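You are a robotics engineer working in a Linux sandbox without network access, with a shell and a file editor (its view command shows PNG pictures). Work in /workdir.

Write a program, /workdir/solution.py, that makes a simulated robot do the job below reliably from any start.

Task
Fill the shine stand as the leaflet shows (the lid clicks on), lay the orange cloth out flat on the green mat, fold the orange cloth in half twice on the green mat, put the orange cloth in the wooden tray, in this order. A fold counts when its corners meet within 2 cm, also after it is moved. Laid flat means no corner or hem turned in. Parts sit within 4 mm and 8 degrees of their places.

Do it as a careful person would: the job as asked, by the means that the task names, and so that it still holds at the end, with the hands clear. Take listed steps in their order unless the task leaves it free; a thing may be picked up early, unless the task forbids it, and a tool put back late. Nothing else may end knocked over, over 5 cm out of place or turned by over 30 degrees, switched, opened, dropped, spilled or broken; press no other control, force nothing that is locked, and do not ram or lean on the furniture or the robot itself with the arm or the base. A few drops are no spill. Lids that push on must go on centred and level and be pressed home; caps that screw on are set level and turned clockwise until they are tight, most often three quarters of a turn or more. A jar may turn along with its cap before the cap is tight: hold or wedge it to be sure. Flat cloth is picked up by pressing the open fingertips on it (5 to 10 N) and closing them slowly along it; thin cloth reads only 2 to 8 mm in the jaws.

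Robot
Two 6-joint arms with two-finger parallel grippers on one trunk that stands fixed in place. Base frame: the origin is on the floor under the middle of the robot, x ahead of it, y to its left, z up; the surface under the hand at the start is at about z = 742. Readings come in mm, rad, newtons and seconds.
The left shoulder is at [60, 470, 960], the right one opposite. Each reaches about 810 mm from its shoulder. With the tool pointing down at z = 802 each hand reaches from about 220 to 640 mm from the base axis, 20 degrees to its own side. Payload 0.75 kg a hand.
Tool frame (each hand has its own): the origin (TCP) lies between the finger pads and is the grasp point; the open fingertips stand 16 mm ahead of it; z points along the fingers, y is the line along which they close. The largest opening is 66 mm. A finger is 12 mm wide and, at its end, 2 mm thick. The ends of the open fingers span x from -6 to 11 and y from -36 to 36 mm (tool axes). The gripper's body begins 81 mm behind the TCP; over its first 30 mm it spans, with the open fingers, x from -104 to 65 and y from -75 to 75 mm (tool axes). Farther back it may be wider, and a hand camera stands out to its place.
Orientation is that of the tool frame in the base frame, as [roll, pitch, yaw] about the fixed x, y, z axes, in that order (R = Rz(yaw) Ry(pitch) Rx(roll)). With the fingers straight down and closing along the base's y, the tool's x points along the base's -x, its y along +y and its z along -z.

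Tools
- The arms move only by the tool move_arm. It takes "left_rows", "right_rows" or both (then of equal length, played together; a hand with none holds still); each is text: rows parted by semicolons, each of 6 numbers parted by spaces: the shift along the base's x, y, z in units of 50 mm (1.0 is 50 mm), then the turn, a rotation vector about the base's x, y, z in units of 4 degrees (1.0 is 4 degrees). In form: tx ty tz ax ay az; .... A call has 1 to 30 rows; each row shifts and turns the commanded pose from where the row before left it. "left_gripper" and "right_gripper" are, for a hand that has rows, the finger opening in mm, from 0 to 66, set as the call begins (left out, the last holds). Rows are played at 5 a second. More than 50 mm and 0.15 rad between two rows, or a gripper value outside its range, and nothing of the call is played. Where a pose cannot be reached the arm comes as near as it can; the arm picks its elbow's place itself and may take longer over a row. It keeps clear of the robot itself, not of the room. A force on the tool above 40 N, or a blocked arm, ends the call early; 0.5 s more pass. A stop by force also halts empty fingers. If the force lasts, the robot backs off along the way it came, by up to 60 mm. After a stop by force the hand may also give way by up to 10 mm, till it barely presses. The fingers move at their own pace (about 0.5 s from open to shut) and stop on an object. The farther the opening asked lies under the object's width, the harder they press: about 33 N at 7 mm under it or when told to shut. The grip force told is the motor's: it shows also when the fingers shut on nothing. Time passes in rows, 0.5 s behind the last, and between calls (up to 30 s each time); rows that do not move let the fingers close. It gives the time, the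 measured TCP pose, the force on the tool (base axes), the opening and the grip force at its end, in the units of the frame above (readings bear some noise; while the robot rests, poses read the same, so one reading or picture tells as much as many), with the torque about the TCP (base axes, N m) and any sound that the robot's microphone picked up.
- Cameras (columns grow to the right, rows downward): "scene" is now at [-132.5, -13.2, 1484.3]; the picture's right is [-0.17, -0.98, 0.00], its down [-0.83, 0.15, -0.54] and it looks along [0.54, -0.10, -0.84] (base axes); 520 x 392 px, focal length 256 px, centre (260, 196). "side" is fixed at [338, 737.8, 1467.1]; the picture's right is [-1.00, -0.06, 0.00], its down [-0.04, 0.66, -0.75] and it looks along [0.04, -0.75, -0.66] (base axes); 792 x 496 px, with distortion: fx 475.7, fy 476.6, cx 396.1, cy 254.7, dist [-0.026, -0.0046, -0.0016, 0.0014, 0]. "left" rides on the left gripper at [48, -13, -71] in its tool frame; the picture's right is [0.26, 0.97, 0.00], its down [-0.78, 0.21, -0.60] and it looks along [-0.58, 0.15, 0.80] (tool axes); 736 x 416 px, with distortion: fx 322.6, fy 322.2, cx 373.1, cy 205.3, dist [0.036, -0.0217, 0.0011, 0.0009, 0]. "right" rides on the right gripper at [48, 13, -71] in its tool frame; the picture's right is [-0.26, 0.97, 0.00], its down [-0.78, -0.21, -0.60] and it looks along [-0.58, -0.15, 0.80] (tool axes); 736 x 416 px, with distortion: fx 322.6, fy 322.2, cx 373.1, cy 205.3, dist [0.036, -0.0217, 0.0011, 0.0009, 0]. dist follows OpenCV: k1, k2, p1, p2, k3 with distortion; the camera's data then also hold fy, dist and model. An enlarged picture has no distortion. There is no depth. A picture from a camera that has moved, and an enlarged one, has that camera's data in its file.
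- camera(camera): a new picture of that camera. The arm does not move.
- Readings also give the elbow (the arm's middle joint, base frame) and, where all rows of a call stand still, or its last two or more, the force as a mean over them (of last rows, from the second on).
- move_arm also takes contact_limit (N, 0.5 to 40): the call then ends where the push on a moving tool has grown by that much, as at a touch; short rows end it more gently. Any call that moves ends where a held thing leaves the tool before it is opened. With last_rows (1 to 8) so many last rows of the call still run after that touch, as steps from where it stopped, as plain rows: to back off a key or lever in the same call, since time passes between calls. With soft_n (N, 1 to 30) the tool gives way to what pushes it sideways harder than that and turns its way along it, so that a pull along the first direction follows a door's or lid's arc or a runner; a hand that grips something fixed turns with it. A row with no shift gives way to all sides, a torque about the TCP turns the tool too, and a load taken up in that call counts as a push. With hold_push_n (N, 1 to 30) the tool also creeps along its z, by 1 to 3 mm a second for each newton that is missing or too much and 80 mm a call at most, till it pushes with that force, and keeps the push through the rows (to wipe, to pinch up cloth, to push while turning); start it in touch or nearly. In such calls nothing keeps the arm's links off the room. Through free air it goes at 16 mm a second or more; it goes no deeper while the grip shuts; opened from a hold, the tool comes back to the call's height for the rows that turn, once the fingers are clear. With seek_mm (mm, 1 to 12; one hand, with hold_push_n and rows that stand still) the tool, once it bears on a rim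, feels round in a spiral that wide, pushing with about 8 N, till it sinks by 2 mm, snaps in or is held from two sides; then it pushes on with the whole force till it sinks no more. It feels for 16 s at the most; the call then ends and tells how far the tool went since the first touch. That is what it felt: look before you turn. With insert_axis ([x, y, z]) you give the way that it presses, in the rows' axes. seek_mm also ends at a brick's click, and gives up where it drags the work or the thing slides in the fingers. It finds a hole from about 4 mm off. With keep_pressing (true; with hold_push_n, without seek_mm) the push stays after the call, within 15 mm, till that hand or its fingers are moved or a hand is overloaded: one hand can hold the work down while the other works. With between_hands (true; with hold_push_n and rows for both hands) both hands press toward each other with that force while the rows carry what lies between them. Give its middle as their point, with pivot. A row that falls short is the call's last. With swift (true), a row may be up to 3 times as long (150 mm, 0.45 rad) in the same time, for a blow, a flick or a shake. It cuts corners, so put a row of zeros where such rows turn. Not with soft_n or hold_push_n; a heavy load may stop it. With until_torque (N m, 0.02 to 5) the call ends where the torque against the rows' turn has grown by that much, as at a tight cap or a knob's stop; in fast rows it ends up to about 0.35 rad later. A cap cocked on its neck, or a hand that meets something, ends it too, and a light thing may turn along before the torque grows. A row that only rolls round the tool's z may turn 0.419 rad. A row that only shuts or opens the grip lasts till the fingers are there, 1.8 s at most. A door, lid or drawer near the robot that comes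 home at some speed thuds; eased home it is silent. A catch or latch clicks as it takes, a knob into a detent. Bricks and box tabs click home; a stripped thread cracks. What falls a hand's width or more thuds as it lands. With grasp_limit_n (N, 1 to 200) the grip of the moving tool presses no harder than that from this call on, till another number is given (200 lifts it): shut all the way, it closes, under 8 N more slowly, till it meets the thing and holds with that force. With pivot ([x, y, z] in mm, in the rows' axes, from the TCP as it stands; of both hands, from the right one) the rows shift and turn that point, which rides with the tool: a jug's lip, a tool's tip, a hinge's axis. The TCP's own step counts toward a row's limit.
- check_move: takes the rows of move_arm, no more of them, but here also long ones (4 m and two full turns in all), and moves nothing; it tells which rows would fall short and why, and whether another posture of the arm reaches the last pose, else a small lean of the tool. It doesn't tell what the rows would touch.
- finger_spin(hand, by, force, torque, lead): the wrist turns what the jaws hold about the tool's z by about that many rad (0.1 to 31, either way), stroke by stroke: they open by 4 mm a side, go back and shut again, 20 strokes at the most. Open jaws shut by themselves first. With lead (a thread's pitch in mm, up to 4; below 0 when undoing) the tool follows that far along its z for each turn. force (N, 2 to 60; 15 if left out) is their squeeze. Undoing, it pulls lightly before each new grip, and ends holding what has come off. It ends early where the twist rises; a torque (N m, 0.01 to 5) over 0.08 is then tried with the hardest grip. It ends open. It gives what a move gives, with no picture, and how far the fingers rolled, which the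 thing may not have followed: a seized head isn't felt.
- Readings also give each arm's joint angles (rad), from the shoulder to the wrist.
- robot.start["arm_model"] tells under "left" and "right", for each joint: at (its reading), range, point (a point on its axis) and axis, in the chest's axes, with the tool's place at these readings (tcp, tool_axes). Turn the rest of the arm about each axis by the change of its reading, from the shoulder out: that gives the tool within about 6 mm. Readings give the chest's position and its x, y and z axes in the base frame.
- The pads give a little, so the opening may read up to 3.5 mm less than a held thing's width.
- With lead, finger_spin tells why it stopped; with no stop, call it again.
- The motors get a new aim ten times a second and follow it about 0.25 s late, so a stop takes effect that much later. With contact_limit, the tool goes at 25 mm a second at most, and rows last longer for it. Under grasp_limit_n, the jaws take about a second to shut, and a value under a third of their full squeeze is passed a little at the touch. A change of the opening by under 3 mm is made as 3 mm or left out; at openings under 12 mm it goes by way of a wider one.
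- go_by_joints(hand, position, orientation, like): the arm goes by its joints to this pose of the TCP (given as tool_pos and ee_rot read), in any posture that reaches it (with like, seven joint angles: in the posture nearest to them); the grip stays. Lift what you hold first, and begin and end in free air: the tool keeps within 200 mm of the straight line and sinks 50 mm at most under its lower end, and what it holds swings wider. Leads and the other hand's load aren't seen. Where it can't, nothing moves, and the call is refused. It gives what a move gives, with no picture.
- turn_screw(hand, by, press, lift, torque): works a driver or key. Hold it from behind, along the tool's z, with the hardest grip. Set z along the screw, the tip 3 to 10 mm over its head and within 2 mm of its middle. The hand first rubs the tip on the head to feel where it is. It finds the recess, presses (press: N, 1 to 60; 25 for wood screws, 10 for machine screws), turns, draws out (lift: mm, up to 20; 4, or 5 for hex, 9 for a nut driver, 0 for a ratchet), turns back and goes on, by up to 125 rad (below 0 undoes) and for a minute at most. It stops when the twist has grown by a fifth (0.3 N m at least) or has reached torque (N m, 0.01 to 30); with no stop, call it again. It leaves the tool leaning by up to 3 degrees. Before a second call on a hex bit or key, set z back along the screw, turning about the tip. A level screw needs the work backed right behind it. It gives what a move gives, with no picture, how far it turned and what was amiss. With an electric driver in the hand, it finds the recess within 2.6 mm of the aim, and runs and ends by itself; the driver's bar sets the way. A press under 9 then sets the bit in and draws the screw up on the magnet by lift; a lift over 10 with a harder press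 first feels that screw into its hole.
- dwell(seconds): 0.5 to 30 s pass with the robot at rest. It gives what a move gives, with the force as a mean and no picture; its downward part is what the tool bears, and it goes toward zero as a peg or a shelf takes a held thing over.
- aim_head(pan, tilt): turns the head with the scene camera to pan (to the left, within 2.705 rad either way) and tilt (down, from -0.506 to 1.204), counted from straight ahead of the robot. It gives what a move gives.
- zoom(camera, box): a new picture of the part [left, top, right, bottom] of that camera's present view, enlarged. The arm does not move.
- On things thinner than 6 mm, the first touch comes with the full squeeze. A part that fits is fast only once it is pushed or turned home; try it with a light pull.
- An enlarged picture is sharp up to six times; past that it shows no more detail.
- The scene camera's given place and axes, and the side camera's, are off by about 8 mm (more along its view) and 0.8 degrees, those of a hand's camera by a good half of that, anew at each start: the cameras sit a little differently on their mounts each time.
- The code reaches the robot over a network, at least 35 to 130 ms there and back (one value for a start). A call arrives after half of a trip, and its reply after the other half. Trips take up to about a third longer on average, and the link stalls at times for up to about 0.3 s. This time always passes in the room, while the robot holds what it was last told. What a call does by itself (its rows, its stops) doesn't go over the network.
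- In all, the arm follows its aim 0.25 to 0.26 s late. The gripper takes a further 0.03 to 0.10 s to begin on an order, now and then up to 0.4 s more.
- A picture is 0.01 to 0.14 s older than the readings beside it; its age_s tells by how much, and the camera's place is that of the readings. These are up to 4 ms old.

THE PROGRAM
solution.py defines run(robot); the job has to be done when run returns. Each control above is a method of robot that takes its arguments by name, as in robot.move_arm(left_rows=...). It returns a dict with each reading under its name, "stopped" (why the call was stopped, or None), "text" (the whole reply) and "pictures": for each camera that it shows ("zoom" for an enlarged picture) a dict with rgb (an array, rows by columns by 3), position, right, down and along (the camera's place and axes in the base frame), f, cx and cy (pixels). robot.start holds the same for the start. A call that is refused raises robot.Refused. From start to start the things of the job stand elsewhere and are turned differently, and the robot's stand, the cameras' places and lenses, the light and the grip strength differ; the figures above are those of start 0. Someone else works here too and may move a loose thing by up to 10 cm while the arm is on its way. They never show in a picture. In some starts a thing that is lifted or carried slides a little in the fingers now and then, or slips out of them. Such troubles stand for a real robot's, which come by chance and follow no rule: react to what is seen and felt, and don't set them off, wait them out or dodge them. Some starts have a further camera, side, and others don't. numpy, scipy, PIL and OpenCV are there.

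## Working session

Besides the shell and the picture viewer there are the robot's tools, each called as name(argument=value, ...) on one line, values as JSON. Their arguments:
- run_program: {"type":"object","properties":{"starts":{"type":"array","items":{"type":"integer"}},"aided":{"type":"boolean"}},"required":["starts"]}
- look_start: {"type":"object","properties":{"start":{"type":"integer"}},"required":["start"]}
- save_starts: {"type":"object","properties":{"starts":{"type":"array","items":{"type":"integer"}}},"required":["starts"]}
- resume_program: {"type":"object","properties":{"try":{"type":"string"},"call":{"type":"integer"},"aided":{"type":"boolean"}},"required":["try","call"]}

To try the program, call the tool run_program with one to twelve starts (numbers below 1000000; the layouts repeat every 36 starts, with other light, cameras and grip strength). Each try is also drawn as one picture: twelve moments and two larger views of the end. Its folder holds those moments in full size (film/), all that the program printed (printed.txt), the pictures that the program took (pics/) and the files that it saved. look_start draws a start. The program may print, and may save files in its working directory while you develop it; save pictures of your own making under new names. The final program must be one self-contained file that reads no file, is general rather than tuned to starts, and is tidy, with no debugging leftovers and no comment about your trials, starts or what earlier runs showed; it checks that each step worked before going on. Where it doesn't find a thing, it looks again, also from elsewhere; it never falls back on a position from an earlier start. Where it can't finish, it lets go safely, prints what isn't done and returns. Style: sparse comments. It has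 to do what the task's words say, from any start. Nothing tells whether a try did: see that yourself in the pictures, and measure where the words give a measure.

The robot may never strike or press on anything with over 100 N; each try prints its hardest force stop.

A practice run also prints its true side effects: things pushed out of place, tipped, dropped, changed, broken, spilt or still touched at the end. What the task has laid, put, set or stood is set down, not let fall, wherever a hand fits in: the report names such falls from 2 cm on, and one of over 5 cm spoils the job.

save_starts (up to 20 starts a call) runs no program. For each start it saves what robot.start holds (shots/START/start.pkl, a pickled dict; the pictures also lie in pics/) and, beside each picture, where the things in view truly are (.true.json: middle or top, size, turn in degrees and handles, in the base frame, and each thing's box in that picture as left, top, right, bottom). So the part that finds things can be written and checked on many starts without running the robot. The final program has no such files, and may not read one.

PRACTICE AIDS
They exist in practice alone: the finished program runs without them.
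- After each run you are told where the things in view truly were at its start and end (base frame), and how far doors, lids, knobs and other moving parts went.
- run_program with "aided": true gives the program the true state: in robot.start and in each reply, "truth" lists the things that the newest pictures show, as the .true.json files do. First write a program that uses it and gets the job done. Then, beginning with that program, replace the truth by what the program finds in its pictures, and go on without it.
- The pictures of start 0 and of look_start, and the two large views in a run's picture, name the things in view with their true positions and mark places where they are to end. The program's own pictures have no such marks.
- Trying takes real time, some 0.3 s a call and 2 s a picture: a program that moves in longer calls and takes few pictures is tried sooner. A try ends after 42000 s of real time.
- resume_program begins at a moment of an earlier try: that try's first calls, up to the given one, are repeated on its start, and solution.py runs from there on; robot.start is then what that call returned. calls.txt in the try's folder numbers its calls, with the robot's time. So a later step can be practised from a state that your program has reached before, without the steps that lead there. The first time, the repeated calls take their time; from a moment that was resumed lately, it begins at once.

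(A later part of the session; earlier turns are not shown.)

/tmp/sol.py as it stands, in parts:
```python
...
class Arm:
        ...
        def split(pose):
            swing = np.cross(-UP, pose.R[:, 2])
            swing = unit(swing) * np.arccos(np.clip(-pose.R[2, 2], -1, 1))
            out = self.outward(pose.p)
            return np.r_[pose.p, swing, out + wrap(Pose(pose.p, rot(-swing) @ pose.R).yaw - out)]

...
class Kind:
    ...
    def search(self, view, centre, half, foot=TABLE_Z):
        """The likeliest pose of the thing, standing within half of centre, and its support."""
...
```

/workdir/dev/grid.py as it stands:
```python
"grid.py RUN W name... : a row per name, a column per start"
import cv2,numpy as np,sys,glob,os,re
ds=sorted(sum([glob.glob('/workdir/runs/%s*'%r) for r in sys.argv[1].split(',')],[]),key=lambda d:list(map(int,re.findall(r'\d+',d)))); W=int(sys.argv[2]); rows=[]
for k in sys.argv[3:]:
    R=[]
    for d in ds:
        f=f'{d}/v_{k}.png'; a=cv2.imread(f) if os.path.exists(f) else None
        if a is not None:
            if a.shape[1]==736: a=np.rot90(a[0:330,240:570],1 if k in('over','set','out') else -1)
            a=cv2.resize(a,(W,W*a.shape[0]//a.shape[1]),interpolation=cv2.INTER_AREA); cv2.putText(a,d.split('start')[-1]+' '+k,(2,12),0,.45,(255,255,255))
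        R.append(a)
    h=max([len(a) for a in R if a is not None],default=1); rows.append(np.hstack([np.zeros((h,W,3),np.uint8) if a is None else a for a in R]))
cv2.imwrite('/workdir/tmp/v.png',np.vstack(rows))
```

run_program(starts=[0,1,2,3,5,7,8,11,12,13,15,16], aided=true)

```text
start 0: the program ran to its end; ended at 572 s after 341 calls; force stops 0; side effects: none; picture: runs/076_start0/film.png
truly, at the start (base frame, mm): small wax tin middle [300.0, 303.0, 754.0], turned -103.0 degrees; white lotion bottle middle [324.0, 372.0, 775.0], turned -62.0 degrees; red shine brush middle [318.0, 179.0, 755.0], turned 57.0 degrees; dauber middle [405.0, 330.0, 797.0], turned -90.0 degrees; blue tin lid middle [480.0, 353.0, 745.0], turned -23.0 degrees; orange cloth middle [514.0, -100.0, 753.0], its own corners [[633.0, -42.0, 745.0], [636.0, -200.0, 743.0], [414.0, -211.0, 743.0], [396.0, 55.0, 743.0]], 52% lying open; green mat top [495.0, -100.0, 742.0], turned -90.0 degrees; wooden tray top [465.0, -450.0, 745.0], turned -90.0 degrees; steel shank middle [355.0, 450.0, 762.0], turned 0.0 degrees
truly, at the end (base frame, mm): small wax tin middle [300.0, 303.0, 754.0], turned -103.0 degrees; white lotion bottle middle [324.0, 372.0, 775.0], turned -62.0 degrees; red shine brush middle [318.0, 179.0, 755.0], turned 57.0 degrees; dauber middle [405.0, 330.0, 797.0], turned -90.0 degrees; blue tin lid middle [480.0, 353.0, 745.0], turned -23.0 degrees; orange cloth middle [437.0, -72.0, 746.0], its own corners [[440.0, 82.0, 743.0], [409.0, -201.0, 747.0], [325.0, -217.0, 743.0], [345.0, 54.0, 743.0]], 60% lying open; green mat top [495.0, -100.0, 742.0], turned -90.0 degrees; wooden tray top [465.0, -450.0, 745.0], turned -90.0 degrees
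Laying the cloth out again: the corners could not be taken together
Laying the cloth out again: the corners could not be taken together
Laying the cloth out again: a move was cut short
Laying the cloth out again: a move was cut short
Laying the cloth out again: a move was cut short

start 1: the program ran to its end; ended at 243 s after 158 calls; force stops 0; side effects: none; picture: runs/076_start1/film.png
truly, at the start (base frame, mm): small wax tin middle [241.0, 160.0, 754.0], turned 138.0 degrees; white lotion bottle middle [260.0, 334.0, 775.0], turned 57.0 degrees; red shine brush middle [347.0, 161.0, 756.0], turned 128.0 degrees; dauber middle [355.0, 330.0, 797.0], turned -90.0 degrees; blue tin lid middle [252.0, 263.0, 745.0], turned 96.0 degrees; orange cloth middle [457.0, -59.0, 753.0], its own corners [[545.0, 43.0, 744.0], [607.0, -102.0, 743.0], [417.0, -199.0, 743.0], [280.0, 29.0, 743.0]], 52% lying open; green mat top [445.0, -100.0, 742.0], turned -90.0 degrees; wooden tray top [415.0, -450.0, 745.0], turned -90.0 degrees; cork filler middle [410.0, 450.0, 762.0], turned 0.0 degrees; steel shank middle [305.0, 450.0, 762.0], turned 0.0 degrees; dark heel lift middle [410.0, 541.0, 763.0], turned -90.0 degrees; steel toe plate middle [516.0, 538.0, 761.0], turned -90.0 degrees; pale heel lift middle [305.0, 541.0, 763.0], turned -90.0 degrees; pale heel lift middle [410.0, 636.0, 763.0], turned -90.0 degrees; ribbed top piece middle [515.0, 636.0, 763.0], turned -90.0 degrees; dark heel lift middle [305.0, 636.0, 763.0], turned -90.0 degrees
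truly, at the end (base frame, mm): small wax tin middle [241.0, 160.0, 754.0], turned 138.0 degrees; white lotion bottle middle [260.0, 334.0, 775.0], turned 57.0 degrees; red shine brush middle [347.0, 161.0, 756.0], turned 128.0 degrees; dauber middle [355.0, 330.0, 797.0], turned -90.0 degrees; blue tin lid middle [252.0, 263.0, 745.0], turned 96.0 degrees; orange cloth middle [415.0, -446.0, 750.0], its own corners [[338.0, -365.0, 749.0], [341.0, -360.0, 747.0], [339.0, -365.0, 746.0], [337.0, -380.0, 751.0]], 27% lying open; green mat top [445.0, -100.0, 742.0], turned -90.0 degrees; wooden tray top [415.0, -450.0, 745.0], turned -90.0 degrees; steel shank middle [305.0, 450.0, 762.0], turned 0.0 degrees; pale heel lift middle [305.0, 541.0, 763.0], turned -90.0 degrees; cork filler middle [410.0, 450.0, 762.0], turned 0.0 degrees; dark heel lift middle [410.0, 541.0, 763.0], turned -90.0 degrees; wooden tray middle [415.0, -450.0, 753.0], turned -90.0 degrees; dark heel lift middle [305.0, 636.0, 763.0], turned -90.0 degrees; pale heel lift middle [410.0, 636.0, 763.0], turned -90.0 degrees; steel toe plate middle [516.0, 538.0, 761.0], turned -90.0 degrees

start 2: the program ran to its end; ended at 250 s after 164 calls; force stops 0; side effects: none; picture: runs/076_start2/film.png
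truly, at the start (base frame, mm): small wax tin middle [346.0, 220.0, 754.0], turned -91.0 degrees; white lotion bottle middle [277.0, 337.0, 775.0], turned 16.0 degrees; red shine brush middle [412.0, 205.0, 755.0], turned -93.0 degrees; dauber middle [405.0, 330.0, 797.0], turned -90.0 degrees; blue tin lid middle [487.0, 374.0, 745.0], turned 3.0 degrees; orange cloth middle [465.0, -57.0, 753.0], its own corners [[538.0, 55.0, 744.0], [622.0, -76.0, 743.0], [438.0, -206.0, 743.0], [276.0, 5.0, 743.0]], 52% lying open; green mat top [495.0, -100.0, 742.0], turned -90.0 degrees; wooden tray top [465.0, -450.0, 745.0], turned -90.0 degrees; steel shank middle [355.0, 450.0, 762.0], turned 0.0 degrees; cork filler middle [460.0, 450.0, 762.0], turned 0.0 degrees
truly, at the end (base frame, mm): small wax tin middle [346.0, 220.0, 754.0], turned -91.0 degrees; red shine brush middle [412.0, 205.0, 755.0], turned -93.0 degrees; dauber middle [405.0, 330.0, 797.0], turned -90.0 degrees; blue tin lid middle [487.0, 374.0, 745.0], turned 3.0 degrees; orange cloth middle [464.0, -444.0, 751.0], its own corners [[385.0, -364.0, 749.0], [388.0, -366.0, 748.0], [387.0, -362.0, 746.0], [384.0, -382.0, 751.0]], 26% lying open; green mat top [495.0, -100.0, 742.0], turned -90.0 degrees; wooden tray top [465.0, -450.0, 745.0], turned -90.0 degrees; steel shank middle [355.0, 450.0, 762.0], turned 0.0 degrees; cork filler middle [460.0, 450.0, 762.0], turned 0.0 degrees; dark heel lift middle [460.0, 541.0, 763.0], turned -90.0 degrees; wooden tray middle [465.0, -450.0, 753.0], turned -90.0 degrees; steel toe plate middle [566.0, 538.0, 761.0], turned -90.0 degrees

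start 3: the program ran to its end; ended at 260 s after 162 calls; force stops 0; side effects: none; picture: runs/076_start3/film.png
truly, at the start (base frame, mm): small wax tin middle [305.0, 183.0, 754.0], turned 148.0 degrees; white lotion bottle middle [502.0, 366.0, 775.0], turned 154.0 degrees; red shine brush middle [406.0, 233.0, 755.0], turned -81.0 degrees; dauber middle [405.0, 330.0, 797.0], turned -90.0 degrees; blue tin lid middle [332.0, 305.0, 745.0], turned -2.0 degrees; orange cloth middle [461.0, -102.0, 753.0], its own corners [[550.0, -2.0, 744.0], [613.0, -147.0, 743.0], [410.0, -242.0, 743.0], [287.0, -8.0, 743.0]], 52% lying open; green mat top [495.0, -100.0, 742.0], turned -90.0 degrees; wooden tray top [465.0, -450.0, 745.0], turned -90.0 degrees; steel shank middle [355.0, 450.0, 762.0], turned 0.0 degrees; cork filler middle [460.0, 450.0, 762.0], turned 0.0 degrees; pale heel lift middle [355.0, 541.0, 763.0], turned -90.0 degrees; dark heel lift middle [460.0, 541.0, 763.0], turned -90.0 degrees
truly, at the end (base frame, mm): small wax tin middle [305.0, 183.0, 754.0], turned 148.0 degrees; white lotion bottle middle [502.0, 366.0, 775.0], turned 154.0 degrees; red shine brush middle [406.0, 233.0, 755.0], turned -81.0 degrees; blue tin lid middle [332.0, 305.0, 745.0], turned -2.0 degrees; orange cloth middle [463.0, -432.0, 749.0], its own corners [[380.0, -352.0, 749.0], [386.0, -354.0, 748.0], [379.0, -353.0, 746.0], [383.0, -373.0, 751.0]], 25% lying open; green mat top [495.0, -100.0, 742.0], turned -90.0 degrees; wooden tray top [465.0, -450.0, 745.0], turned -90.0 degrees; steel shank middle [355.0, 450.0, 762.0], turned 0.0 degrees; cork filler middle [460.0, 450.0, 762.0], turned 0.0 degrees; wooden tray middle [465.0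, -450.0, 753.0], turned -90.0 degrees

start 5: the program ran to its end; ended at 292 s after 188 calls; force stops 0; side effects: none; picture: runs/076_start5/film.png
truly, at the start (base frame, mm): small wax tin middle [346.0, 110.0, 754.0], turned 154.0 degrees; white lotion bottle middle [350.0, 237.0, 775.0], turned -147.0 degrees; red shine brush middle [446.0, 107.0, 756.0], turned 115.0 degrees; dauber middle [455.0, 280.0, 797.0], turned -90.0 degrees; blue tin lid middle [590.0, 302.0, 745.0], turned -35.0 degrees; orange cloth middle [527.0, -128.0, 753.0], its own corners [[588.0, -11.0, 744.0], [685.0, -136.0, 743.0], [512.0, -275.0, 743.0], [336.0, -83.0, 743.0]], 51% lying open; green mat top [545.0, -150.0, 742.0], turned -90.0 degrees; wooden tray top [515.0, -500.0, 745.0], turned -90.0 degrees; steel shank middle [405.0, 400.0, 762.0], turned 0.0 degrees; cork filler middle [510.0, 400.0, 762.0], turned 0.0 degrees; pale heel lift middle [405.0, 491.0, 763.0], turned -90.0 degrees
truly, at the end (base frame, mm): small wax tin middle [346.0, 110.0, 754.0], turned 154.0 degrees; white lotion bottle middle [350.0, 237.0, 775.0], turned -147.0 degrees; red shine brush middle [451.0, 109.0, 756.0], turned 119.0 degrees; dauber middle [455.0, 280.0, 797.0], turned -90.0 degrees; blue tin lid middle [590.0, 302.0, 745.0], turned -35.0 degrees; orange cloth middle [511.0, -485.0, 752.0], its own corners [[434.0, -403.0, 749.0], [435.0, -408.0, 748.0], [432.0, -399.0, 746.0], [431.0, -423.0, 751.0]], 26% lying open; green mat top [545.0, -150.0, 742.0], turned -90.0 degrees; wooden tray top [515.0, -500.0, 745.0], turned -90.0 degrees; pale heel lift middle [405.0, 491.0, 763.0], turned -90.0 degrees; steel shank middle [405.0, 400.0, 762.0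], turned 0.0 degrees; dark heel lift middle [405.0, 586.0, 763.0], turned -90.0 degrees; dark heel lift middle [510.0, 491.0, 763.0], turned -90.0 degrees; cork filler middle [510.0, 400.0, 762.0], turned 0.0 degrees; pale heel lift middle [510.0, 586.0, 763.0], turned -90.0 degrees; wooden tray middle [515.0, -500.0, 753.0], turned -90.0 degrees; steel toe plate middle [616.0, 488.0, 761.0], turned -90.0 degrees
Trying again: the fold was not caught

start 7: the program ran to its end; ended at 258 s after 162 calls; force stops 0; side effects: none; picture: runs/076_start7/film.png
truly, at the start (base frame, mm): small wax tin middle [250.0, 124.0, 754.0], turned -81.0 degrees; white lotion bottle middle [274.0, 306.0, 775.0], turned 52.0 degrees; red shine brush middle [348.0, 125.0, 755.0], turned 99.0 degrees; dauber middle [355.0, 280.0, 797.0], turned -90.0 degrees; blue tin lid middle [246.0, 223.0, 745.0], turned 100.0 degrees; orange cloth middle [448.0, -109.0, 753.0], its own corners [[516.0, 4.0, 744.0], [603.0, -128.0, 743.0], [424.0, -259.0, 743.0], [261.0, -54.0, 743.0]], 51% lying open; green mat top [445.0, -150.0, 742.0], turned -90.0 degrees; wooden tray top [415.0, -500.0, 745.0], turned -90.0 degrees; cork filler middle [410.0, 400.0, 762.0], turned 0.0 degrees; steel shank middle [305.0, 400.0, 762.0], turned 0.0 degrees; dark heel lift middle [410.0, 491.0, 763.0], turned -90.0 degrees; pale heel lift middle [305.0, 491.0, 763.0], turned -90.0 degrees; steel toe plate middle [516.0, 488.0, 761.0], turned -90.0 degrees; pale heel lift middle [410.0, 586.0, 763.0], turned -90.0 degrees; dark heel lift middle [305.0, 586.0, 763.0], turned -90.0 degrees
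truly, at the end (base frame, mm): white lotion bottle middle [274.0, 306.0, 775.0], turned 52.0 degrees; blue tin lid middle [246.0, 223.0, 745.0], turned 100.0 degrees; orange cloth middle [411.0, -483.0, 749.0], its own corners [[324.0, -409.0, 748.0], [322.0, -416.0, 748.0], [321.0, -414.0, 746.0], [329.0, -423.0, 751.0]], 27% lying open; green mat top [445.0, -150.0, 742.0], turned -90.0 degrees; wooden tray top [415.0, -500.0, 745.0], turned -90.0 degrees; steel shank middle [305.0, 400.0, 762.0], turned 0.0 degrees; dark heel lift middle [410.0, 491.0, 763.0], turned -90.0 degrees; wooden tray middle [415.0, -500.0, 753.0], turned -90.0 degrees; steel toe plate middle [516.0, 488.0, 761.0], turned -90.0 degrees

start 8: the program ran to its end; ended at 268 s after 167 calls; force stops 0; side effects: none; picture: runs/076_start8/film.png
truly, at the start (base frame, mm): small wax tin middle [295.0, 96.0, 754.0], turned 152.0 degrees; white lotion bottle middle [288.0, 283.0, 775.0], turned -95.0 degrees; red shine brush middle [386.0, 135.0, 755.0], turned 112.0 degrees; dauber middle [405.0, 230.0, 797.0], turned -90.0 degrees; blue tin lid middle [295.0, 210.0, 745.0], turned -87.0 degrees; orange cloth middle [543.0, -167.0, 753.0], its own corners [[643.0, -81.0, 744.0], [688.0, -232.0, 743.0], [471.0, -297.0, 743.0], [381.0, -54.0, 743.0]], 52% lying open; green mat top [495.0, -200.0, 742.0], turned -90.0 degrees; wooden tray top [465.0, -550.0, 745.0], turned -90.0 degrees; steel shank middle [355.0, 350.0, 762.0], turned 0.0 degrees; cork filler middle [460.0, 350.0, 762.0], turned 0.0 degrees; pale heel lift middle [355.0, 441.0, 763.0], turned -90.0 degrees
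truly, at the end (base frame, mm): small wax tin middle [295.0, 96.0, 754.0], turned 152.0 degrees; white lotion bottle middle [288.0, 283.0, 775.0], turned -95.0 degrees; red shine brush middle [386.0, 135.0, 755.0], turned 112.0 degrees; dauber middle [405.0, 230.0, 797.0], turned -90.0 degrees; blue tin lid middle [295.0, 210.0, 745.0], turned -87.0 degrees; orange cloth middle [455.0, -538.0, 753.0], its own corners [[386.0, -450.0, 747.0], [377.0, -460.0, 746.0], [369.0, -473.0, 746.0], [379.0, -466.0, 749.0]], 25% lying open; green mat top [495.0, -200.0, 742.0], turned -90.0 degrees; wooden tray top [465.0, -550.0, 745.0], turned -90.0 degrees; pale heel lift middle [355.0, 441.0, 763.0], turned -90.0 degrees; steel shank middle [355.0, 350.0, 762.0], turned 0.0 degrees; dark heel lift middle [460.0, 441.0, 763.0], turned -90.0 degrees; cork filler middle [460.0, 350.0, 762.0], turned 0.0 degrees; wooden tray middle [465.0, -550.0, 753.0], turned -90.0 degrees; steel toe plate middle [566.0, 438.0, 761.0], turned -90.0 degrees

start 11: the program ran to its end; ended at 251 s after 166 calls; force stops 0; side effects: none; picture: runs/076_start11/film.png
truly, at the start (base frame, mm): small wax tin middle [325.0, 147.0, 754.0], turned -152.0 degrees; white lotion bottle middle [306.0, 364.0, 775.0], turned -131.0 degrees; red shine brush middle [414.0, 207.0, 755.0], turned -83.0 degrees; dauber middle [405.0, 330.0, 797.0], turned -90.0 degrees; blue tin lid middle [334.0, 255.0, 745.0], turned 135.0 degrees; orange cloth middle [540.0, -94.0, 752.0], its own corners [[645.0, -12.0, 744.0], [682.0, -166.0, 743.0], [461.0, -225.0, 743.0], [384.0, 28.0, 743.0]], 53% lying open; green mat top [495.0, -100.0, 742.0], turned -90.0 degrees; wooden tray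 top [465.0, -450.0, 745.0], turned -90.0 degrees; steel shank middle [355.0, 450.0, 762.0], turned 0.0 degrees; cork filler middle [460.0, 450.0, 762.0], turned 0.0 degrees; pale heel lift middle [355.0, 541.0, 763.0], turned -90.0 degrees; dark heel lift middle [460.0, 541.0, 763.0], turned -90.0 degrees
truly, at the end (base frame, mm): small wax tin middle [325.0, 147.0, 754.0], turned -152.0 degrees; white lotion bottle middle [306.0, 364.0, 775.0], turned -131.0 degrees; red shine brush middle [414.0, 207.0, 755.0], turned -83.0 degrees; dauber middle [405.0, 330.0, 797.0], turned -90.0 degrees; blue tin lid middle [334.0, 255.0, 745.0], turned 135.0 degrees; orange cloth middle [459.0, -438.0, 750.0], its own corners [[369.0, -368.0, 747.0], [378.0, -364.0, 746.0], [370.0, -376.0, 747.0], [383.0, -371.0, 751.0]], 26% lying open; green mat top [495.0, -100.0, 742.0], turned -90.0 degrees; wooden tray top [465.0, -450.0, 745.0], turned -90.0 degrees; steel shank middle [355.0, 450.0, 762.0], turned 0.0 degrees; pale heel lift middle [355.0, 541.0, 763.0], turned -90.0 degrees; cork filler middle [460.0, 450.0, 762.0], turned 0.0 degrees; wooden tray middle [465.0, -450.0, 753.0], turned -90.0 degrees

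start 12: the program ran to its end; ended at 261 s after 165 calls; force stops 0; side effects: none; picture: runs/076_start12/film.png
truly, at the start (base frame, mm): small wax tin middle [349.0, 92.0, 754.0], turned -71.0 degrees; white lotion bottle middle [372.0, 274.0, 775.0], turned 178.0 degrees; red shine brush middle [445.0, 120.0, 755.0], turned -109.0 degrees; dauber middle [455.0, 230.0, 797.0], turned -90.0 degrees; blue tin lid middle [451.0, 293.0, 745.0], turned 69.0 degrees; orange cloth middle [505.0, -187.0, 753.0], its own corners [[593.0, -87.0, 744.0], [657.0, -232.0, 743.0], [455.0, -328.0, 743.0], [330.0, -96.0, 743.0]], 52% lying open; green mat top [545.0, -200.0, 742.0], turned -90.0 degrees; wooden tray top [515.0, -550.0, 745.0], turned -90.0 degrees; wooden tray middle [515.0, -550.0, 753.0], turned -90.0 degrees; steel shank middle [405.0, 350.0, 762.0], turned 0.0 degrees
truly, at the end (base frame, mm): small wax tin middle [349.0, 92.0, 754.0], turned -71.0 degrees; white lotion bottle middle [372.0, 274.0, 775.0], turned 178.0 degrees; red shine brush middle [445.0, 120.0, 755.0], turned -109.0 degrees; dauber middle [455.0, 230.0, 797.0], turned -90.0 degrees; blue tin lid middle [451.0, 293.0, 745.0], turned 69.0 degrees; orange cloth middle [512.0, -540.0, 750.0], its own corners [[427.0, -458.0, 747.0], [429.0, -464.0, 746.0], [424.0, -478.0, 746.0], [436.0, -468.0, 750.0]], 26% lying open; green mat top [545.0, -200.0, 742.0], turned -90.0 degrees; wooden tray top [515.0, -550.0, 745.0], turned -90.0 degrees; pale heel lift middle [405.0, 441.0, 763.0], turned -90.0 degrees; dark heel lift middle [405.0, 536.0, 763.0], turned -90.0 degrees; steel shank middle [405.0, 350.0, 762.0], turned 0.0 degrees; dark heel lift middle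 [510.0, 441.0, 763.0], turned -90.0 degrees; pale heel lift middle [510.0, 536.0, 763.0], turned -90.0 degrees; wooden tray middle [515.0, -550.0, 753.0], turned -90.0 degrees; cork filler middle [510.0, 350.0, 762.0], turned 0.0 degrees; steel toe plate middle [616.0, 438.0, 761.0], turned -90.0 degrees

start 13: the program ran to its end; ended at 262 s after 167 calls; force stops 0; side effects: none; picture: runs/076_start13/film.png
truly, at the start (base frame, mm): small wax tin middle [331.0, 129.0, 754.0], turned -23.0 degrees; white lotion bottle middle [351.0, 288.0, 775.0], turned -96.0 degrees; red shine brush middle [439.0, 118.0, 755.0], turned 20.0 degrees; dauber middle [455.0, 280.0, 797.0], turned -90.0 degrees; blue tin lid middle [340.0, 217.0, 745.0], turned -145.0 degrees; orange cloth middle [578.0, -201.0, 753.0], its own corners [[678.0, -114.0, 744.0], [723.0, -265.0, 743.0], [512.0, -332.0, 743.0], [418.0, -89.0, 743.0]], 52% lying open; green mat top [545.0, -150.0, 742.0], turned -90.0 degrees; wooden tray top [515.0, -500.0, 745.0], turned -90.0 degrees; steel shank middle [405.0, 400.0, 762.0], turned 0.0 degrees; cork filler middle [510.0, 400.0, 762.0], turned 0.0 degrees; pale heel lift middle [405.0, 491.0, 763.0], turned -90.0 degrees
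truly, at the end (base frame, mm): small wax tin middle [331.0, 129.0, 754.0], turned -23.0 degrees; white lotion bottle middle [351.0, 288.0, 775.0], turned -96.0 degrees; red shine brush middle [439.0, 118.0, 755.0], turned 20.0 degrees; dauber middle [455.0, 280.0, 797.0], turned -90.0 degrees; blue tin lid middle [340.0, 217.0, 745.0], turned -145.0 degrees; orange cloth middle [508.0, -493.0, 751.0], its own corners [[431.0, -410.0, 747.0], [427.0, -417.0, 746.0], [420.0, -428.0, 746.0], [433.0, -419.0, 750.0]], 26% lying open; green mat top [545.0, -150.0, 742.0], turned -90.0 degrees; wooden tray top [515.0, -500.0, 745.0], turned -90.0 degrees; cork filler middle [510.0, 400.0, 762.0], turned 0.0 degrees; wooden tray middle [515.0, -500.0, 753.0], turned -90.0 degrees; steel toe plate middle [616.0, 488.0, 761.0], turned -90.0 degrees

start 15: the program ran to its end; ended at 255 s after 165 calls; force stops 0; side effects: none; picture: runs/076_start15/film.png
truly, at the start (base frame, mm): small wax tin middle [305.0, 127.0, 754.0], turned -74.0 degrees; white lotion bottle middle [270.0, 372.0, 775.0], turned -58.0 degrees; red shine brush middle [381.0, 187.0, 755.0], turned 92.0 degrees; dauber middle [405.0, 280.0, 797.0], turned -90.0 degrees; blue tin lid middle [257.0, 281.0, 745.0], turned 35.0 degrees; orange cloth middle [462.0, -176.0, 753.0], its own corners [[552.0, -78.0, 743.0], [613.0, -224.0, 743.0], [409.0, -318.0, 743.0], [289.0, -78.0, 743.0]], 53% lying open; green mat top [495.0, -150.0, 742.0], turned -90.0 degrees; wooden tray top [465.0, -500.0, 745.0], turned -90.0 degrees; steel shank middle [355.0, 400.0, 762.0], turned 0.0 degrees; cork filler middle [460.0, 400.0, 762.0], turned 0.0 degrees; pale heel lift middle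 [355.0, 491.0, 763.0], turned -90.0 degrees; dark heel lift middle [460.0, 491.0, 763.0], turned -90.0 degrees; steel toe plate middle [566.0, 488.0, 761.0], turned -90.0 degrees
truly, at the end (base frame, mm): small wax tin middle [305.0, 127.0, 754.0], turned -74.0 degrees; white lotion bottle middle [270.0, 372.0, 775.0], turned -58.0 degrees; red shine brush middle [381.0, 187.0, 755.0], turned 92.0 degrees; dauber middle [405.0, 280.0, 797.0], turned -90.0 degrees; blue tin lid middle [257.0, 281.0, 745.0], turned 35.0 degrees; orange cloth middle [462.0, -494.0, 750.0], its own corners [[368.0, -433.0, 748.0], [381.0, -423.0, 748.0], [379.0, -423.0, 746.0], [377.0, -437.0, 751.0]], 27% lying open; green mat top [495.0, -150.0, 742.0], turned -90.0 degrees; wooden tray top [465.0, -500.0, 745.0], turned -90.0 degrees; pale heel lift middle [355.0, 491.0, 763.0], turned -90.0 degrees; steel shank middle [355.0, 400.0, 762.0], turned 0.0 degrees; dark heel lift middle [355.0, 586.0, 763.0], turned -90.0 degrees; dark heel lift middle [460.0, 491.0, 763.0], turned -90.0 degrees; wooden tray middle [465.0, -500.0, 753.0], turned -90.0 degrees; cork filler middle [460.0, 400.0, 762.0], turned 0.0 degrees; pale heel lift middle [460.0, 586.0, 763.0], turned -90.0 degrees; steel toe plate middle [566.0, 488.0, 761.0], turned -90.0 degrees

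start 16: the program ran to its end; ended at 264 s after 169 calls; force stops 0; side effects: none; picture: runs/076_start16/film.png
truly, at the start (base frame, mm): small wax tin middle [370.0, 123.0, 754.0], turned -35.0 degrees; white lotion bottle middle [333.0, 210.0, 775.0], turned 98.0 degrees; red shine brush middle [458.0, 164.0, 755.0], turned -83.0 degrees; dauber middle [455.0, 280.0, 797.0], turned -90.0 degrees; blue tin lid middle [340.0, 331.0, 745.0], turned -174.0 degrees; orange cloth middle [585.0, -178.0, 753.0], its own corners [[694.0, -101.0, 744.0], [722.0, -257.0, 743.0], [508.0, -303.0, 743.0], [433.0, -51.0, 743.0]], 52% lying open; green mat top [545.0, -150.0, 742.0], turned -90.0 degrees; wooden tray top [515.0, -500.0, 745.0], turned -90.0 degrees; steel shank middle [405.0, 400.0, 762.0], turned 0.0 degrees; cork filler middle [510.0, 400.0, 762.0], turned 0.0 degrees
truly, at the end (base frame, mm): small wax tin middle [370.0, 123.0, 754.0], turned -35.0 degrees; white lotion bottle middle [333.0, 210.0, 775.0], turned 98.0 degrees; red shine brush middle [458.0, 164.0, 755.0], turned -83.0 degrees; dauber middle [455.0, 280.0, 797.0], turned -90.0 degrees; blue tin lid middle [340.0, 331.0, 745.0], turned -174.0 degrees; orange cloth middle [514.0, -492.0, 749.0], its own corners [[425.0, -418.0, 750.0], [427.0, -423.0, 748.0], [427.0, -420.0, 746.0], [428.0, -434.0, 751.0]], 27% lying open; green mat top [545.0, -150.0, 742.0], turned -90.0 degrees; wooden tray top [515.0, -500.0, 745.0], turned -90.0 degrees; pale heel lift middle [405.0, 491.0, 763.0], turned -90.0 degrees; dark heel lift middle [405.0, 586.0, 763.0], turned -90.0 degrees; dark heel lift middle [510.0, 491.0, 763.0], turned -90.0 degrees; cork filler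 middle [510.0, 400.0, 762.0], turned 0.0 degrees; pale heel lift middle [510.0, 586.0, 763.0], turned -90.0 degrees; wooden tray middle [515.0, -500.0, 753.0], turned -90.0 degrees; steel toe plate middle [616.0, 488.0, 761.0], turned -90.0 degrees; ribbed top piece middle [615.0, 586.0, 763.0], turned -90.0 degrees
```

```bash
cd /workdir && python3 dev/rep.py 076 | sed -E 's/z[0-9]+ e[0-9]+  [0-9.]+  //g' | cut -c1-400; python3 dev/grid.py 076 210 l1 l2 up held hang low fold2 r2 tray
```

```text
0:  F1 21 (-4,-14,0|9,-18,0)  turn 14,-6  up 13,-6 S125[-12,11,0]  held [8,8] 14,-5 2.0  held [-2,-1] 3,-6 0.0  held [6,-8] 6,-10 1.6  !SAY fold_again the corners could not be taken together  turn_over 73,-19  F1 25 (15,19,0|-3,0,-16)  turn -16,18  up -16,22 S142[7,-13,0]  held [45,3] -10,24 2.3  held [44,3] -9,25 2.3  held [31,45] 47,31 2.7  !SAY fold_again the corners could not be taken together
1:  F1 12 (-3,-10,0|1,-12,1)  turn 10,-3  up 9,0 S138[-9,6,0]  held [20,15] 12,-1 2.5  drift [17,-1,0] -6  F2 15 (-2,-2|-1,-2|4,-3|12,1)  jaw 2.9  END 21 dy 5,6,-1  !DONE
2:  F1 16 (-2,-12,0|3,-15,1)  turn 12,-3  up 11,-1 S136[-7,7,0]  held [28,31] 12,-2 2.5  drift [9,-1,0] -13  F2 16 (-2,0|0,2|-2,-1|13,2)  jaw 3.0  END 21 dy 2,4,-3  !DONE
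3:  F1 13 (-3,-9,0|-3,-12,0)  turn 9,-3  up 9,-1 S137[-9,9,0]  held [22,20] 8,-2 2.4  drift [10,0,0] -10  F2 12 (-1,-4|-1,1|9,-4|10,2)  jaw 2.7  END 21 dy 1,11,-8  !DONE
5:  F1 11 (-2,-9,0|-6,-9,-1)  turn 9,-2  up 8,-1 S135[-10,8,0]  held [16,27] 10,4 2.6  drift [9,-1,0] 1  F2 16 (-5,-2|0,2|11,-4|10,3)  jaw 0.0  !SAY stow the fold was not caught  jaw 6.0  END 25 dy 4,24,2  !DONE
7:  F1 15 (-1,-9,1|3,-14,2)  turn 8,-2  up 8,1 S133[-10,12,0]  held [16,23] 9,4 2.5  drift [9,0,0] -10  F2 17 (-6,-1|0,2|9,-4|9,5)  jaw 3.2  END 15 dy 0,11,2  !DONE
8:  F1 13 (-4,-10,0|-3,-12,0)  turn 9,-5  up 7,-3 S134[-9,4,0]  held [10,21] 8,-2 2.3  drift [4,-1,0] -4  F2 32 (-9,3|1,-3|19,-11|4,3)  jaw 3.4  END 29 dy -1,4,-4  !DONE
11:  F1 12 (-1,-7,0|-4,-11,0)  turn 6,-2  up 6,-1 S141[-9,8,0]  held [21,26] 6,0 2.4  drift [9,4,0] -12  F2 16 (4,-7|-3,-1|11,-10|3,-1)  jaw 2.8  END 15 dy 1,2,-2  !DONE
12:  F1 13 (5,-10,5|-2,-10,0)  turn 10,6  up 8,6 S138[-11,6,0]  held [16,25] 10,6 2.4  drift [10,-1,0] -5  F2 21 (-4,-4|0,-1|18,-7|7,3)  jaw 3.4  END 20 dy -2,0,1  !DONE
13:  F1 11 (1,-8,2|-5,-9,0)  turn 8,2  up 6,0 S136[-9,9,0]  held [14,28] 8,5 2.3  drift [5,-1,0] 10  F2 21 (-6,-1|0,-2|14,-8|6,2)  jaw 3.0  END 21 dy 1,3,-2  !DONE
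15:  F1 13 (-6,-8,0|-2,-12,0)  turn 8,-2  up 8,-2 S134[-10,8,0]  held [21,26] 11,-2 2.3  drift [9,-1,0] -15  F2 16 (7,-8|-3,0|2,-3|13,-2)  jaw 2.9  END 16 dy 3,5,0  !DONE
16:  F1 13 (2,-11,2|2,-12,0)  turn 12,1  up 9,0 S131[-9,15,0]  held [18,27] 12,0 2.3  drift [7,-1,0] -3  F2 17 (-3,-2|0,1|7,-3|12,0)  jaw 3.1  END 16 dy 0,8,1  !DONE
```

View /workdir/tmp/v.png

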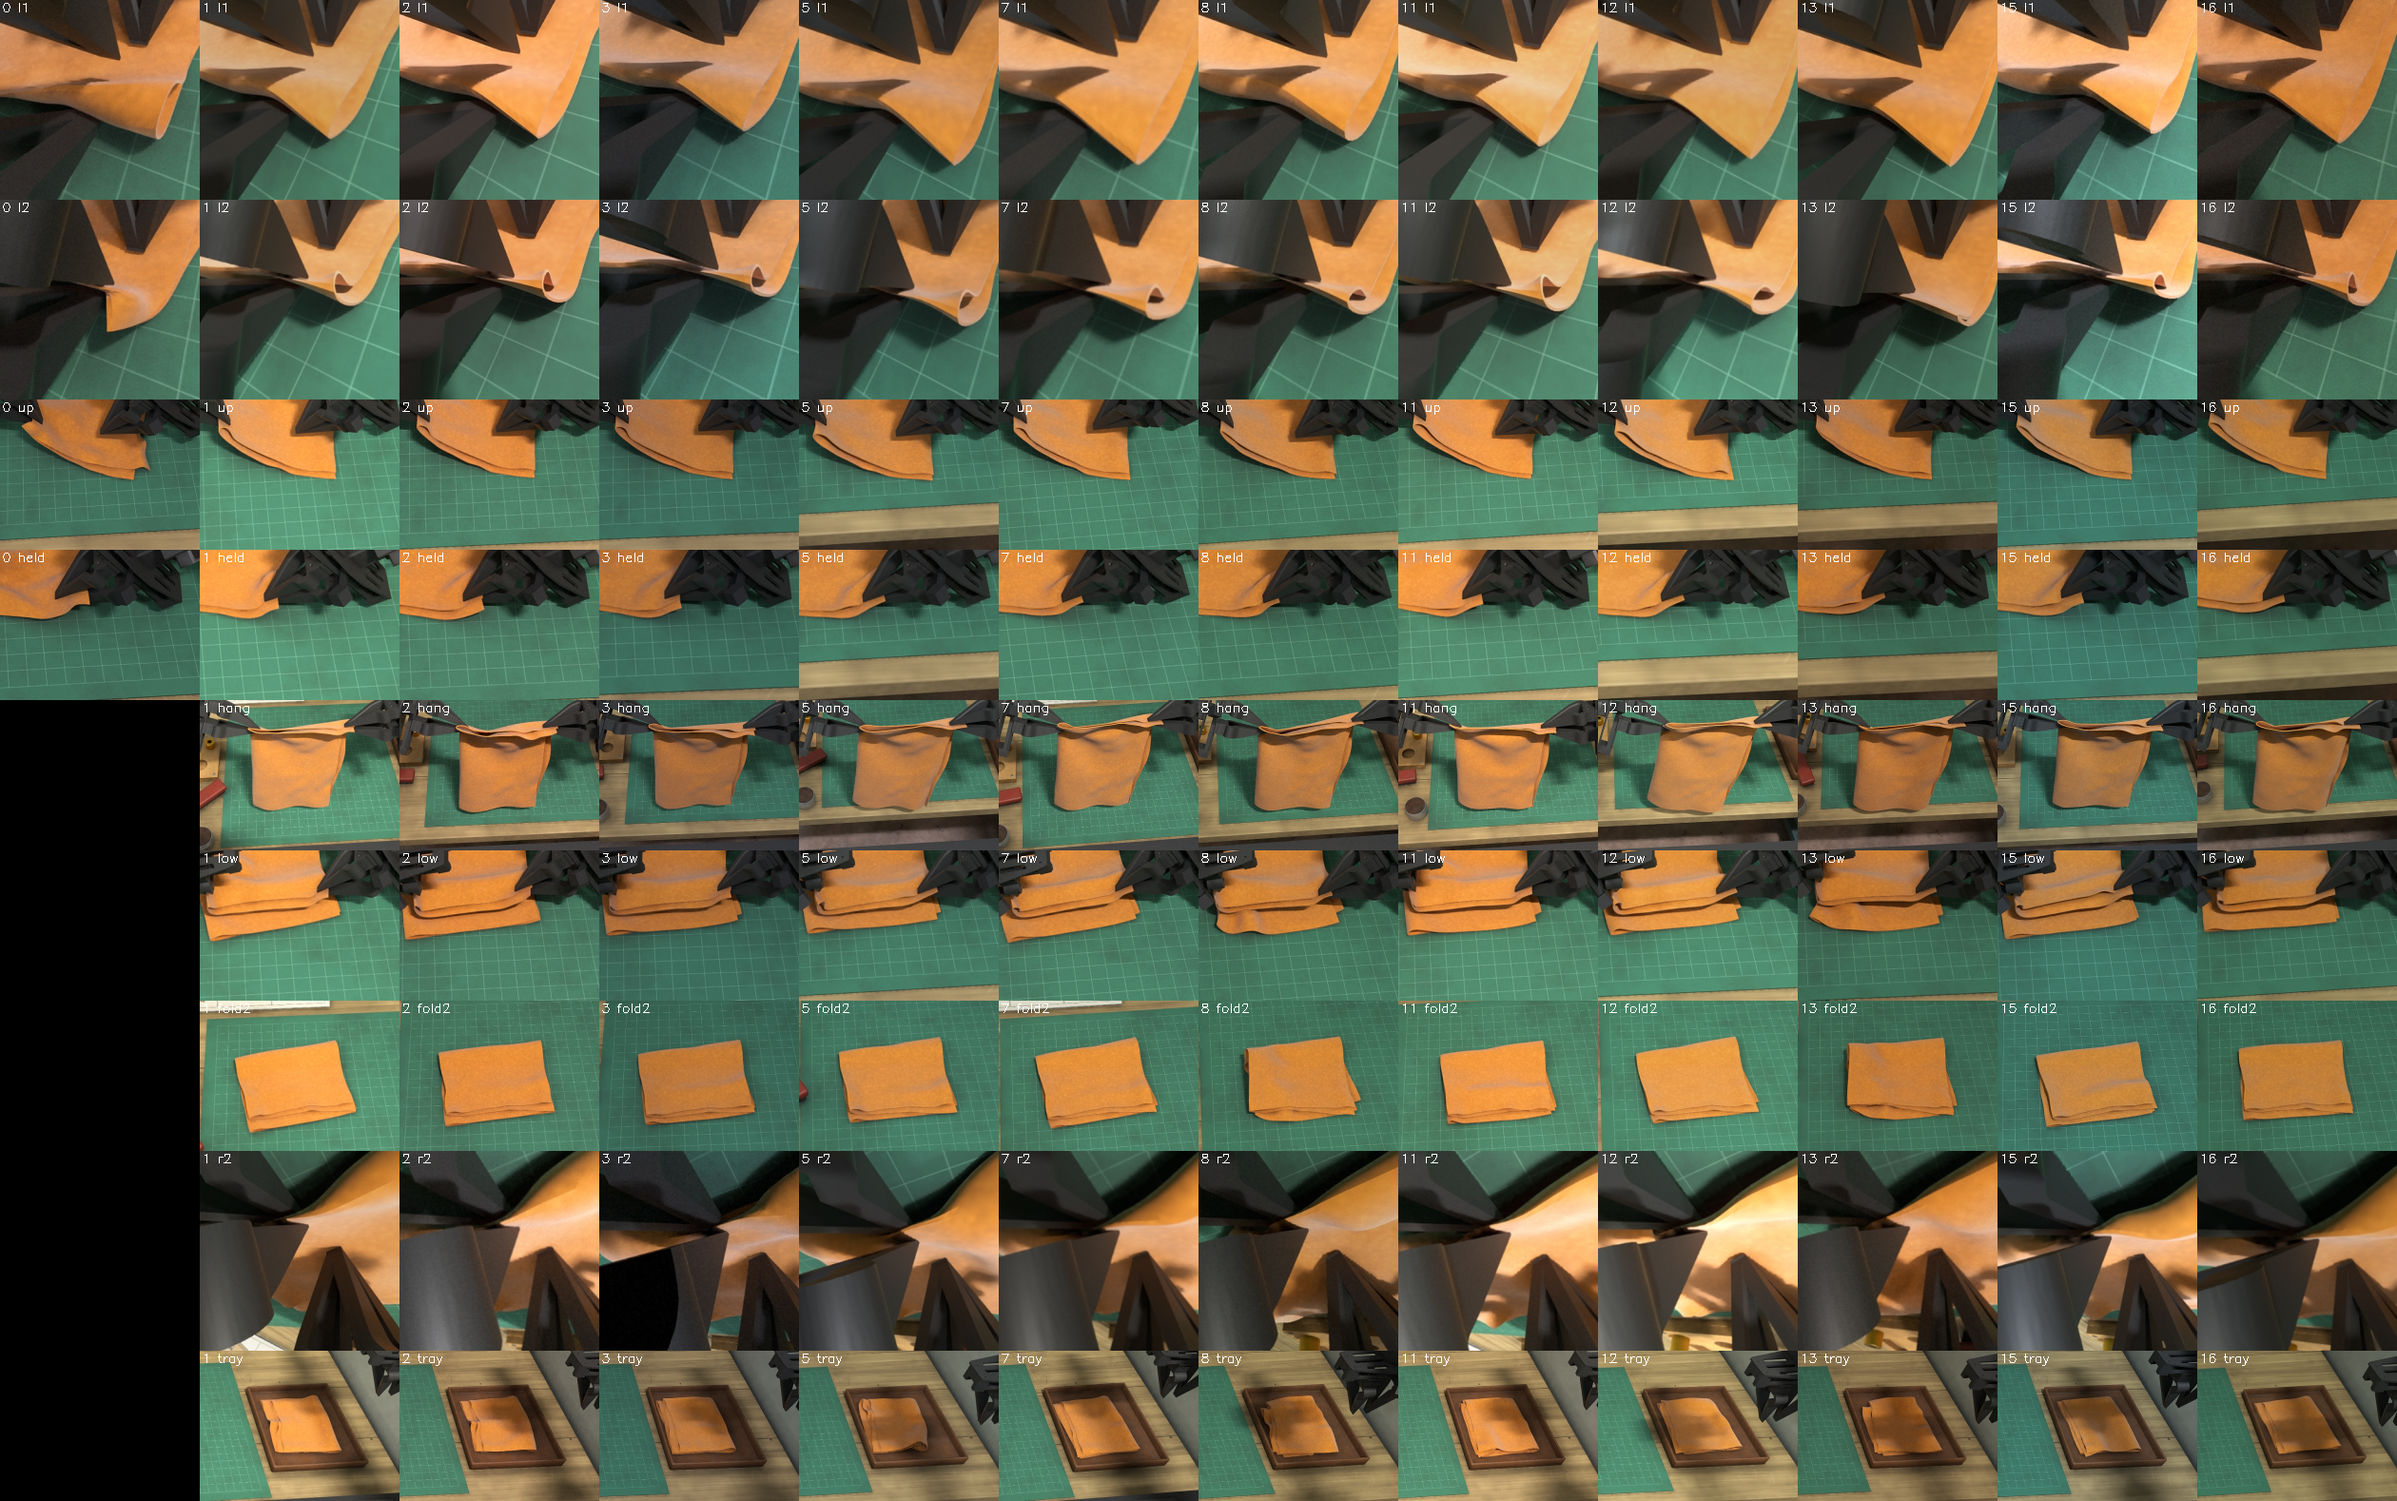

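```bash
cd /workdir && cat > dev/ab.py <<'E'
"a (NR-FR), b (NL-FL), c (FL-FR) along the second fold's direction, by stage"
import glob,re,sys,numpy as np
for d in sorted(sum([glob.glob('/workdir/runs/%s_*'%r) for r in sys.argv[1:]],[]),key=lambda d:list(map(int,re.findall(r'\d+',d)))):
    out=[]
    for l in open(d+'/log.txt'):
        w=l.split(); m=re.search(r'\[\[.*?\]\]',l); c=m and np.array(eval(m.group(0)))
        if c is None or len(c)!=4: continue
        k=w[1]
        if l.startswith('NOTE turn '): out=['turn %d %d'%(c[1,0]-c[2,0],c[3,0]-c[0,0])]
        if l.startswith('TR hang'): out.append('hang z%d d%s FLz%d y%d'%(c[1,2],str((c[2]-c[1]).tolist()).replace(' ',''),c[0,2],c[1,1]-c[0,1]))
        if w[0]=='NOTE' and k in('apex','low'): out.append('%s %d,%d'%(k,*(c[2]-c[1])[:2]))
        u=c[:,0] if k=='fold2' else -c[:,1] if k in('face','r0','r1','r2','tow','tray') else None
        if u is not None: out.append('%s %d/%d/%d'%(k,u[2]-u[1],u[3]-u[0],u[0]-u[1]))
    print(d.split('/')[-1].replace('_start',' ')+':',*out,sep='  ')
E
python3 dev/ab.py 076; grep -vE "^(still|shut|lift|state)" runs/076_start0/log.txt | cut -c1-190 | grep -E "SAY|TEXT|STOP|REFU|NOTE (lay1|fold1|flat |turn)|is_folded|TROUBLE"
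```

```text
076 0:  turn 0 -16
076 1:  turn -13 10  hang z55 d[1,2,-9] FLz327 y15  apex 5,-2  low 6,0  fold2 5/14/-1  face 6/14/0  r0 6/15/-1  r1 6/15/-1  r2 6/14/0  tow 3/8/3  tray 5/15/5
076 2:  turn -15 12  hang z53 d[2,5,-12] FLz323 y7  apex -3,-2  low -2,-3  fold2 -2/15/-2  face -2/16/-4  r0 -2/15/-4  r1 -2/15/-4  r2 -2/15/-4  tow -3/8/-1  tray -4/18/-2
076 3:  turn -13 9  hang z55 d[2,-1,-9] FLz321 y13  apex 9,-7  low 10,-5  fold2 10/11/0  face 10/11/-2  r0 9/12/-3  r1 9/12/-3  r2 9/13/-3  tow 0/20/0  tray -1/21/-2
076 5:  turn -9 9  hang z48 d[-4,-5,-6] FLz328 y30  apex 10,-7  low 11,-6  fold2 11/15/-5  face 11/15/-7  r0 10/16/-8  r1 11/21/-10  r2 10/21/-11  r0 11/20/-10  r1 11/21/-11  r2 11/22/-9  tow -7/17/-5  tray -9/20/-5
076 7:  turn -15 8  hang z55 d[0,-2,-7] FLz331 y20  apex 8,-7  low 9,-5  fold2 9/15/-6  face 8/15/-7  r0 8/16/-7  r1 8/16/-7  r2 9/16/-7  tow -2/8/-6  tray -2/14/-7
076 8:  turn -11 9  hang z56 d[10,0,-5] FLz333 y4  apex 17,-8  low 17,-8  fold2 18/13/-10  face 18/12/-10  r0 18/12/-9  r1 17/13/-10  r2 18/12/-9  tow 9/12/-9  tray 13/16/-10
076 11:  turn -10 6  hang z53 d[2,-1,-8] FLz325 y20  apex 12,-9  low 13,-8  fold2 14/-1/7  face 13/0/3  r0 13/1/3  r1 13/0/3  r2 13/1/3  tow 8/2/2  tray 12/3/4
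076 12:  turn -11 10  hang z53 d[3,1,-7] FLz328 y29  apex 16,-7  low 17,-5  fold2 18/11/-4  face 16/10/-4  r0 17/12/-4  r1 17/12/-4  r2 16/11/-4  tow 10/8/-4  tray 14/10/-6
076 13:  turn -9 8  hang z53 d[7,-2,-6] FLz330 y20  apex 12,-6  low 13,-7  fold2 14/12/-6  face 15/7/-8  r0 14/7/-7  r1 13/7/-7  r2 13/7/-8  tow 5/6/-6  tray 11/9/-7
076 15:  turn -14 8  hang z55 d[2,5,-11] FLz325 y15  apex 4,-3  low 4,-4  fold2 5/6/10  face 3/4/8  r0 2/5/6  r1 2/4/7  r2 2/4/7  tow 1/5/3  tray 0/4/10
076 16:  turn -13 12  hang z49 d[0,-2,-6] FLz328 y22  apex 7,-6  low 6,-3  fold2 7/15/-3  face 7/16/-4  r0 6/17/-5  r1 6/17/-5  r2 5/17/-5  tow -2/7/-1  tray -3/16/-5
NOTE flat FL,FR,NR,NL [[148,151,2],[147,-140,1],[-204,-156,1],[-206,142,1]] seen 
NOTE lay1 FL,FR,NR,NL [[-59,158,1],[-57,-132,1],[181,-144,147],[183,146,149]] seen [[-60,158],[-58,-132]]
is_folded [309,172,304,173] 0
NOTE fold1 FL,FR,NR,NL [[-201,196,1],[-196,-95,1],[-187,-114,1],[-206,182,1]] seen 
NOTE turn FL,FR,NR,NL [[-133,-27,1],[156,-46,1],[175,-38,1],[-119,-33,1]] seen 
TEXT close 73 gap 29 body 171 stand 14
TEXT close 74 gap 29 body 171 stand 14
TEXT close 75 gap 24 body 171 stand 13
TEXT close 77 gap 1 body 171 stand 9
TEXT close 80 gap 6 body 171 stand 18
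TEXT close 83 gap 4 body 171 stand 32
TEXT close 85 gap 2 body 169 stand 32
TEXT close 89 gap 52 body 3 stand 30
TEXT close 90 gap 39 body 3 stand 30
TEXT close 91 gap 19 body 3 stand 30
TEXT close 102 gap 44 body 3 stand 30
TEXT close 103 gap 31 body 3 stand 30
TEXT close 104 gap 12 body 3 stand 30
TEXT close 115 gap 57 body 3 stand 30
TEXT close 116 gap 45 body 3 stand 30
TEXT close 117 gap 24 body 3 stand 30
SAY fold_again the corners could not be taken together
NOTE turn_over FL,FR,NR,NL [[-124,199,1],[-121,-94,1],[-66,-110,1],[-51,180,3]] seen 
NOTE flat FL,FR,NR,NL [[-208,144,1],[-210,-150,13],[144,-162,1],[143,137,12]] seen 
NOTE lay1 FL,FR,NR,NL [[184,148,143],[182,-134,163],[-51,-158,1],[-54,140,1]] seen [[-54,141],[-53,-159]]
is_folded [293,177,303,168] 0
NOTE fold1 FL,FR,NR,NL [[-211,159,1],[-189,-122,17],[-193,-122,1],[-195,178,1]] seen 
NOTE turn FL,FR,NR,NL [[-121,-37,1],[160,-48,17],[160,-53,1],[-137,-19,1]] seen 
TEXT close 234 gap 30 body 163 stand 8
TEXT close 235 gap 24 body 163 stand 9
TEXT close 237 gap 1 body 163 stand 7
TEXT close 240 gap 6 body 163 stand 19
TEXT close 243 gap 4 body 163 stand 29
TEXT close 245 gap 2 body 159 stand 29
TEXT close 249 gap 49 body 3 stand 28
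TEXT close 250 gap 37 body 3 stand 28
TEXT close 251 gap 15 body 3 stand 28
TEXT close 262 gap 40 body 3 stand 28
TEXT close 263 gap 28 body 3 stand 28
TEXT close 264 gap 7 body 3 stand 28
TEXT close 275 gap 54 body 3 stand 28
TEXT close 276 gap 42 body 3 stand 28
TEXT close 277 gap 19 body 3 stand 28
SAY fold_again the corners could not be taken together
NOTE turn_over FL,FR,NR,NL [[-55,182,1],[-86,-101,5],[-170,-117,1],[-150,154,1]] seen 
TEXT close 324 gap 1 body 148 stand 18
TEXT 325 left hand out of reach, approached as far as the arm can: row 20 (row 20: joint 6 at its end (1 is at the shoulder); short by 20.0 mm and 0.105 rad)
SAY spread a move was cut short
TEXT close 329 gap 1 body 148 stand 18
TEXT 330 left hand out of reach, approached as far as the arm can: row 20 (row 20: joint 6 at its end (1 is at the shoulder); short by 19.0 mm and 0.105 rad)
SAY spread a move was cut short
TEXT close 334 gap 0 body 149 stand 17
TEXT 335 left hand out of reach, approached as far as the arm can: row 20 (row 20: joint 6 at its end (1 is at the shoulder); short by 15.0 mm and 0.087 rad)
SAY turn_over a move was cut short
TROUBLE the cloth could not be folded neatly
```

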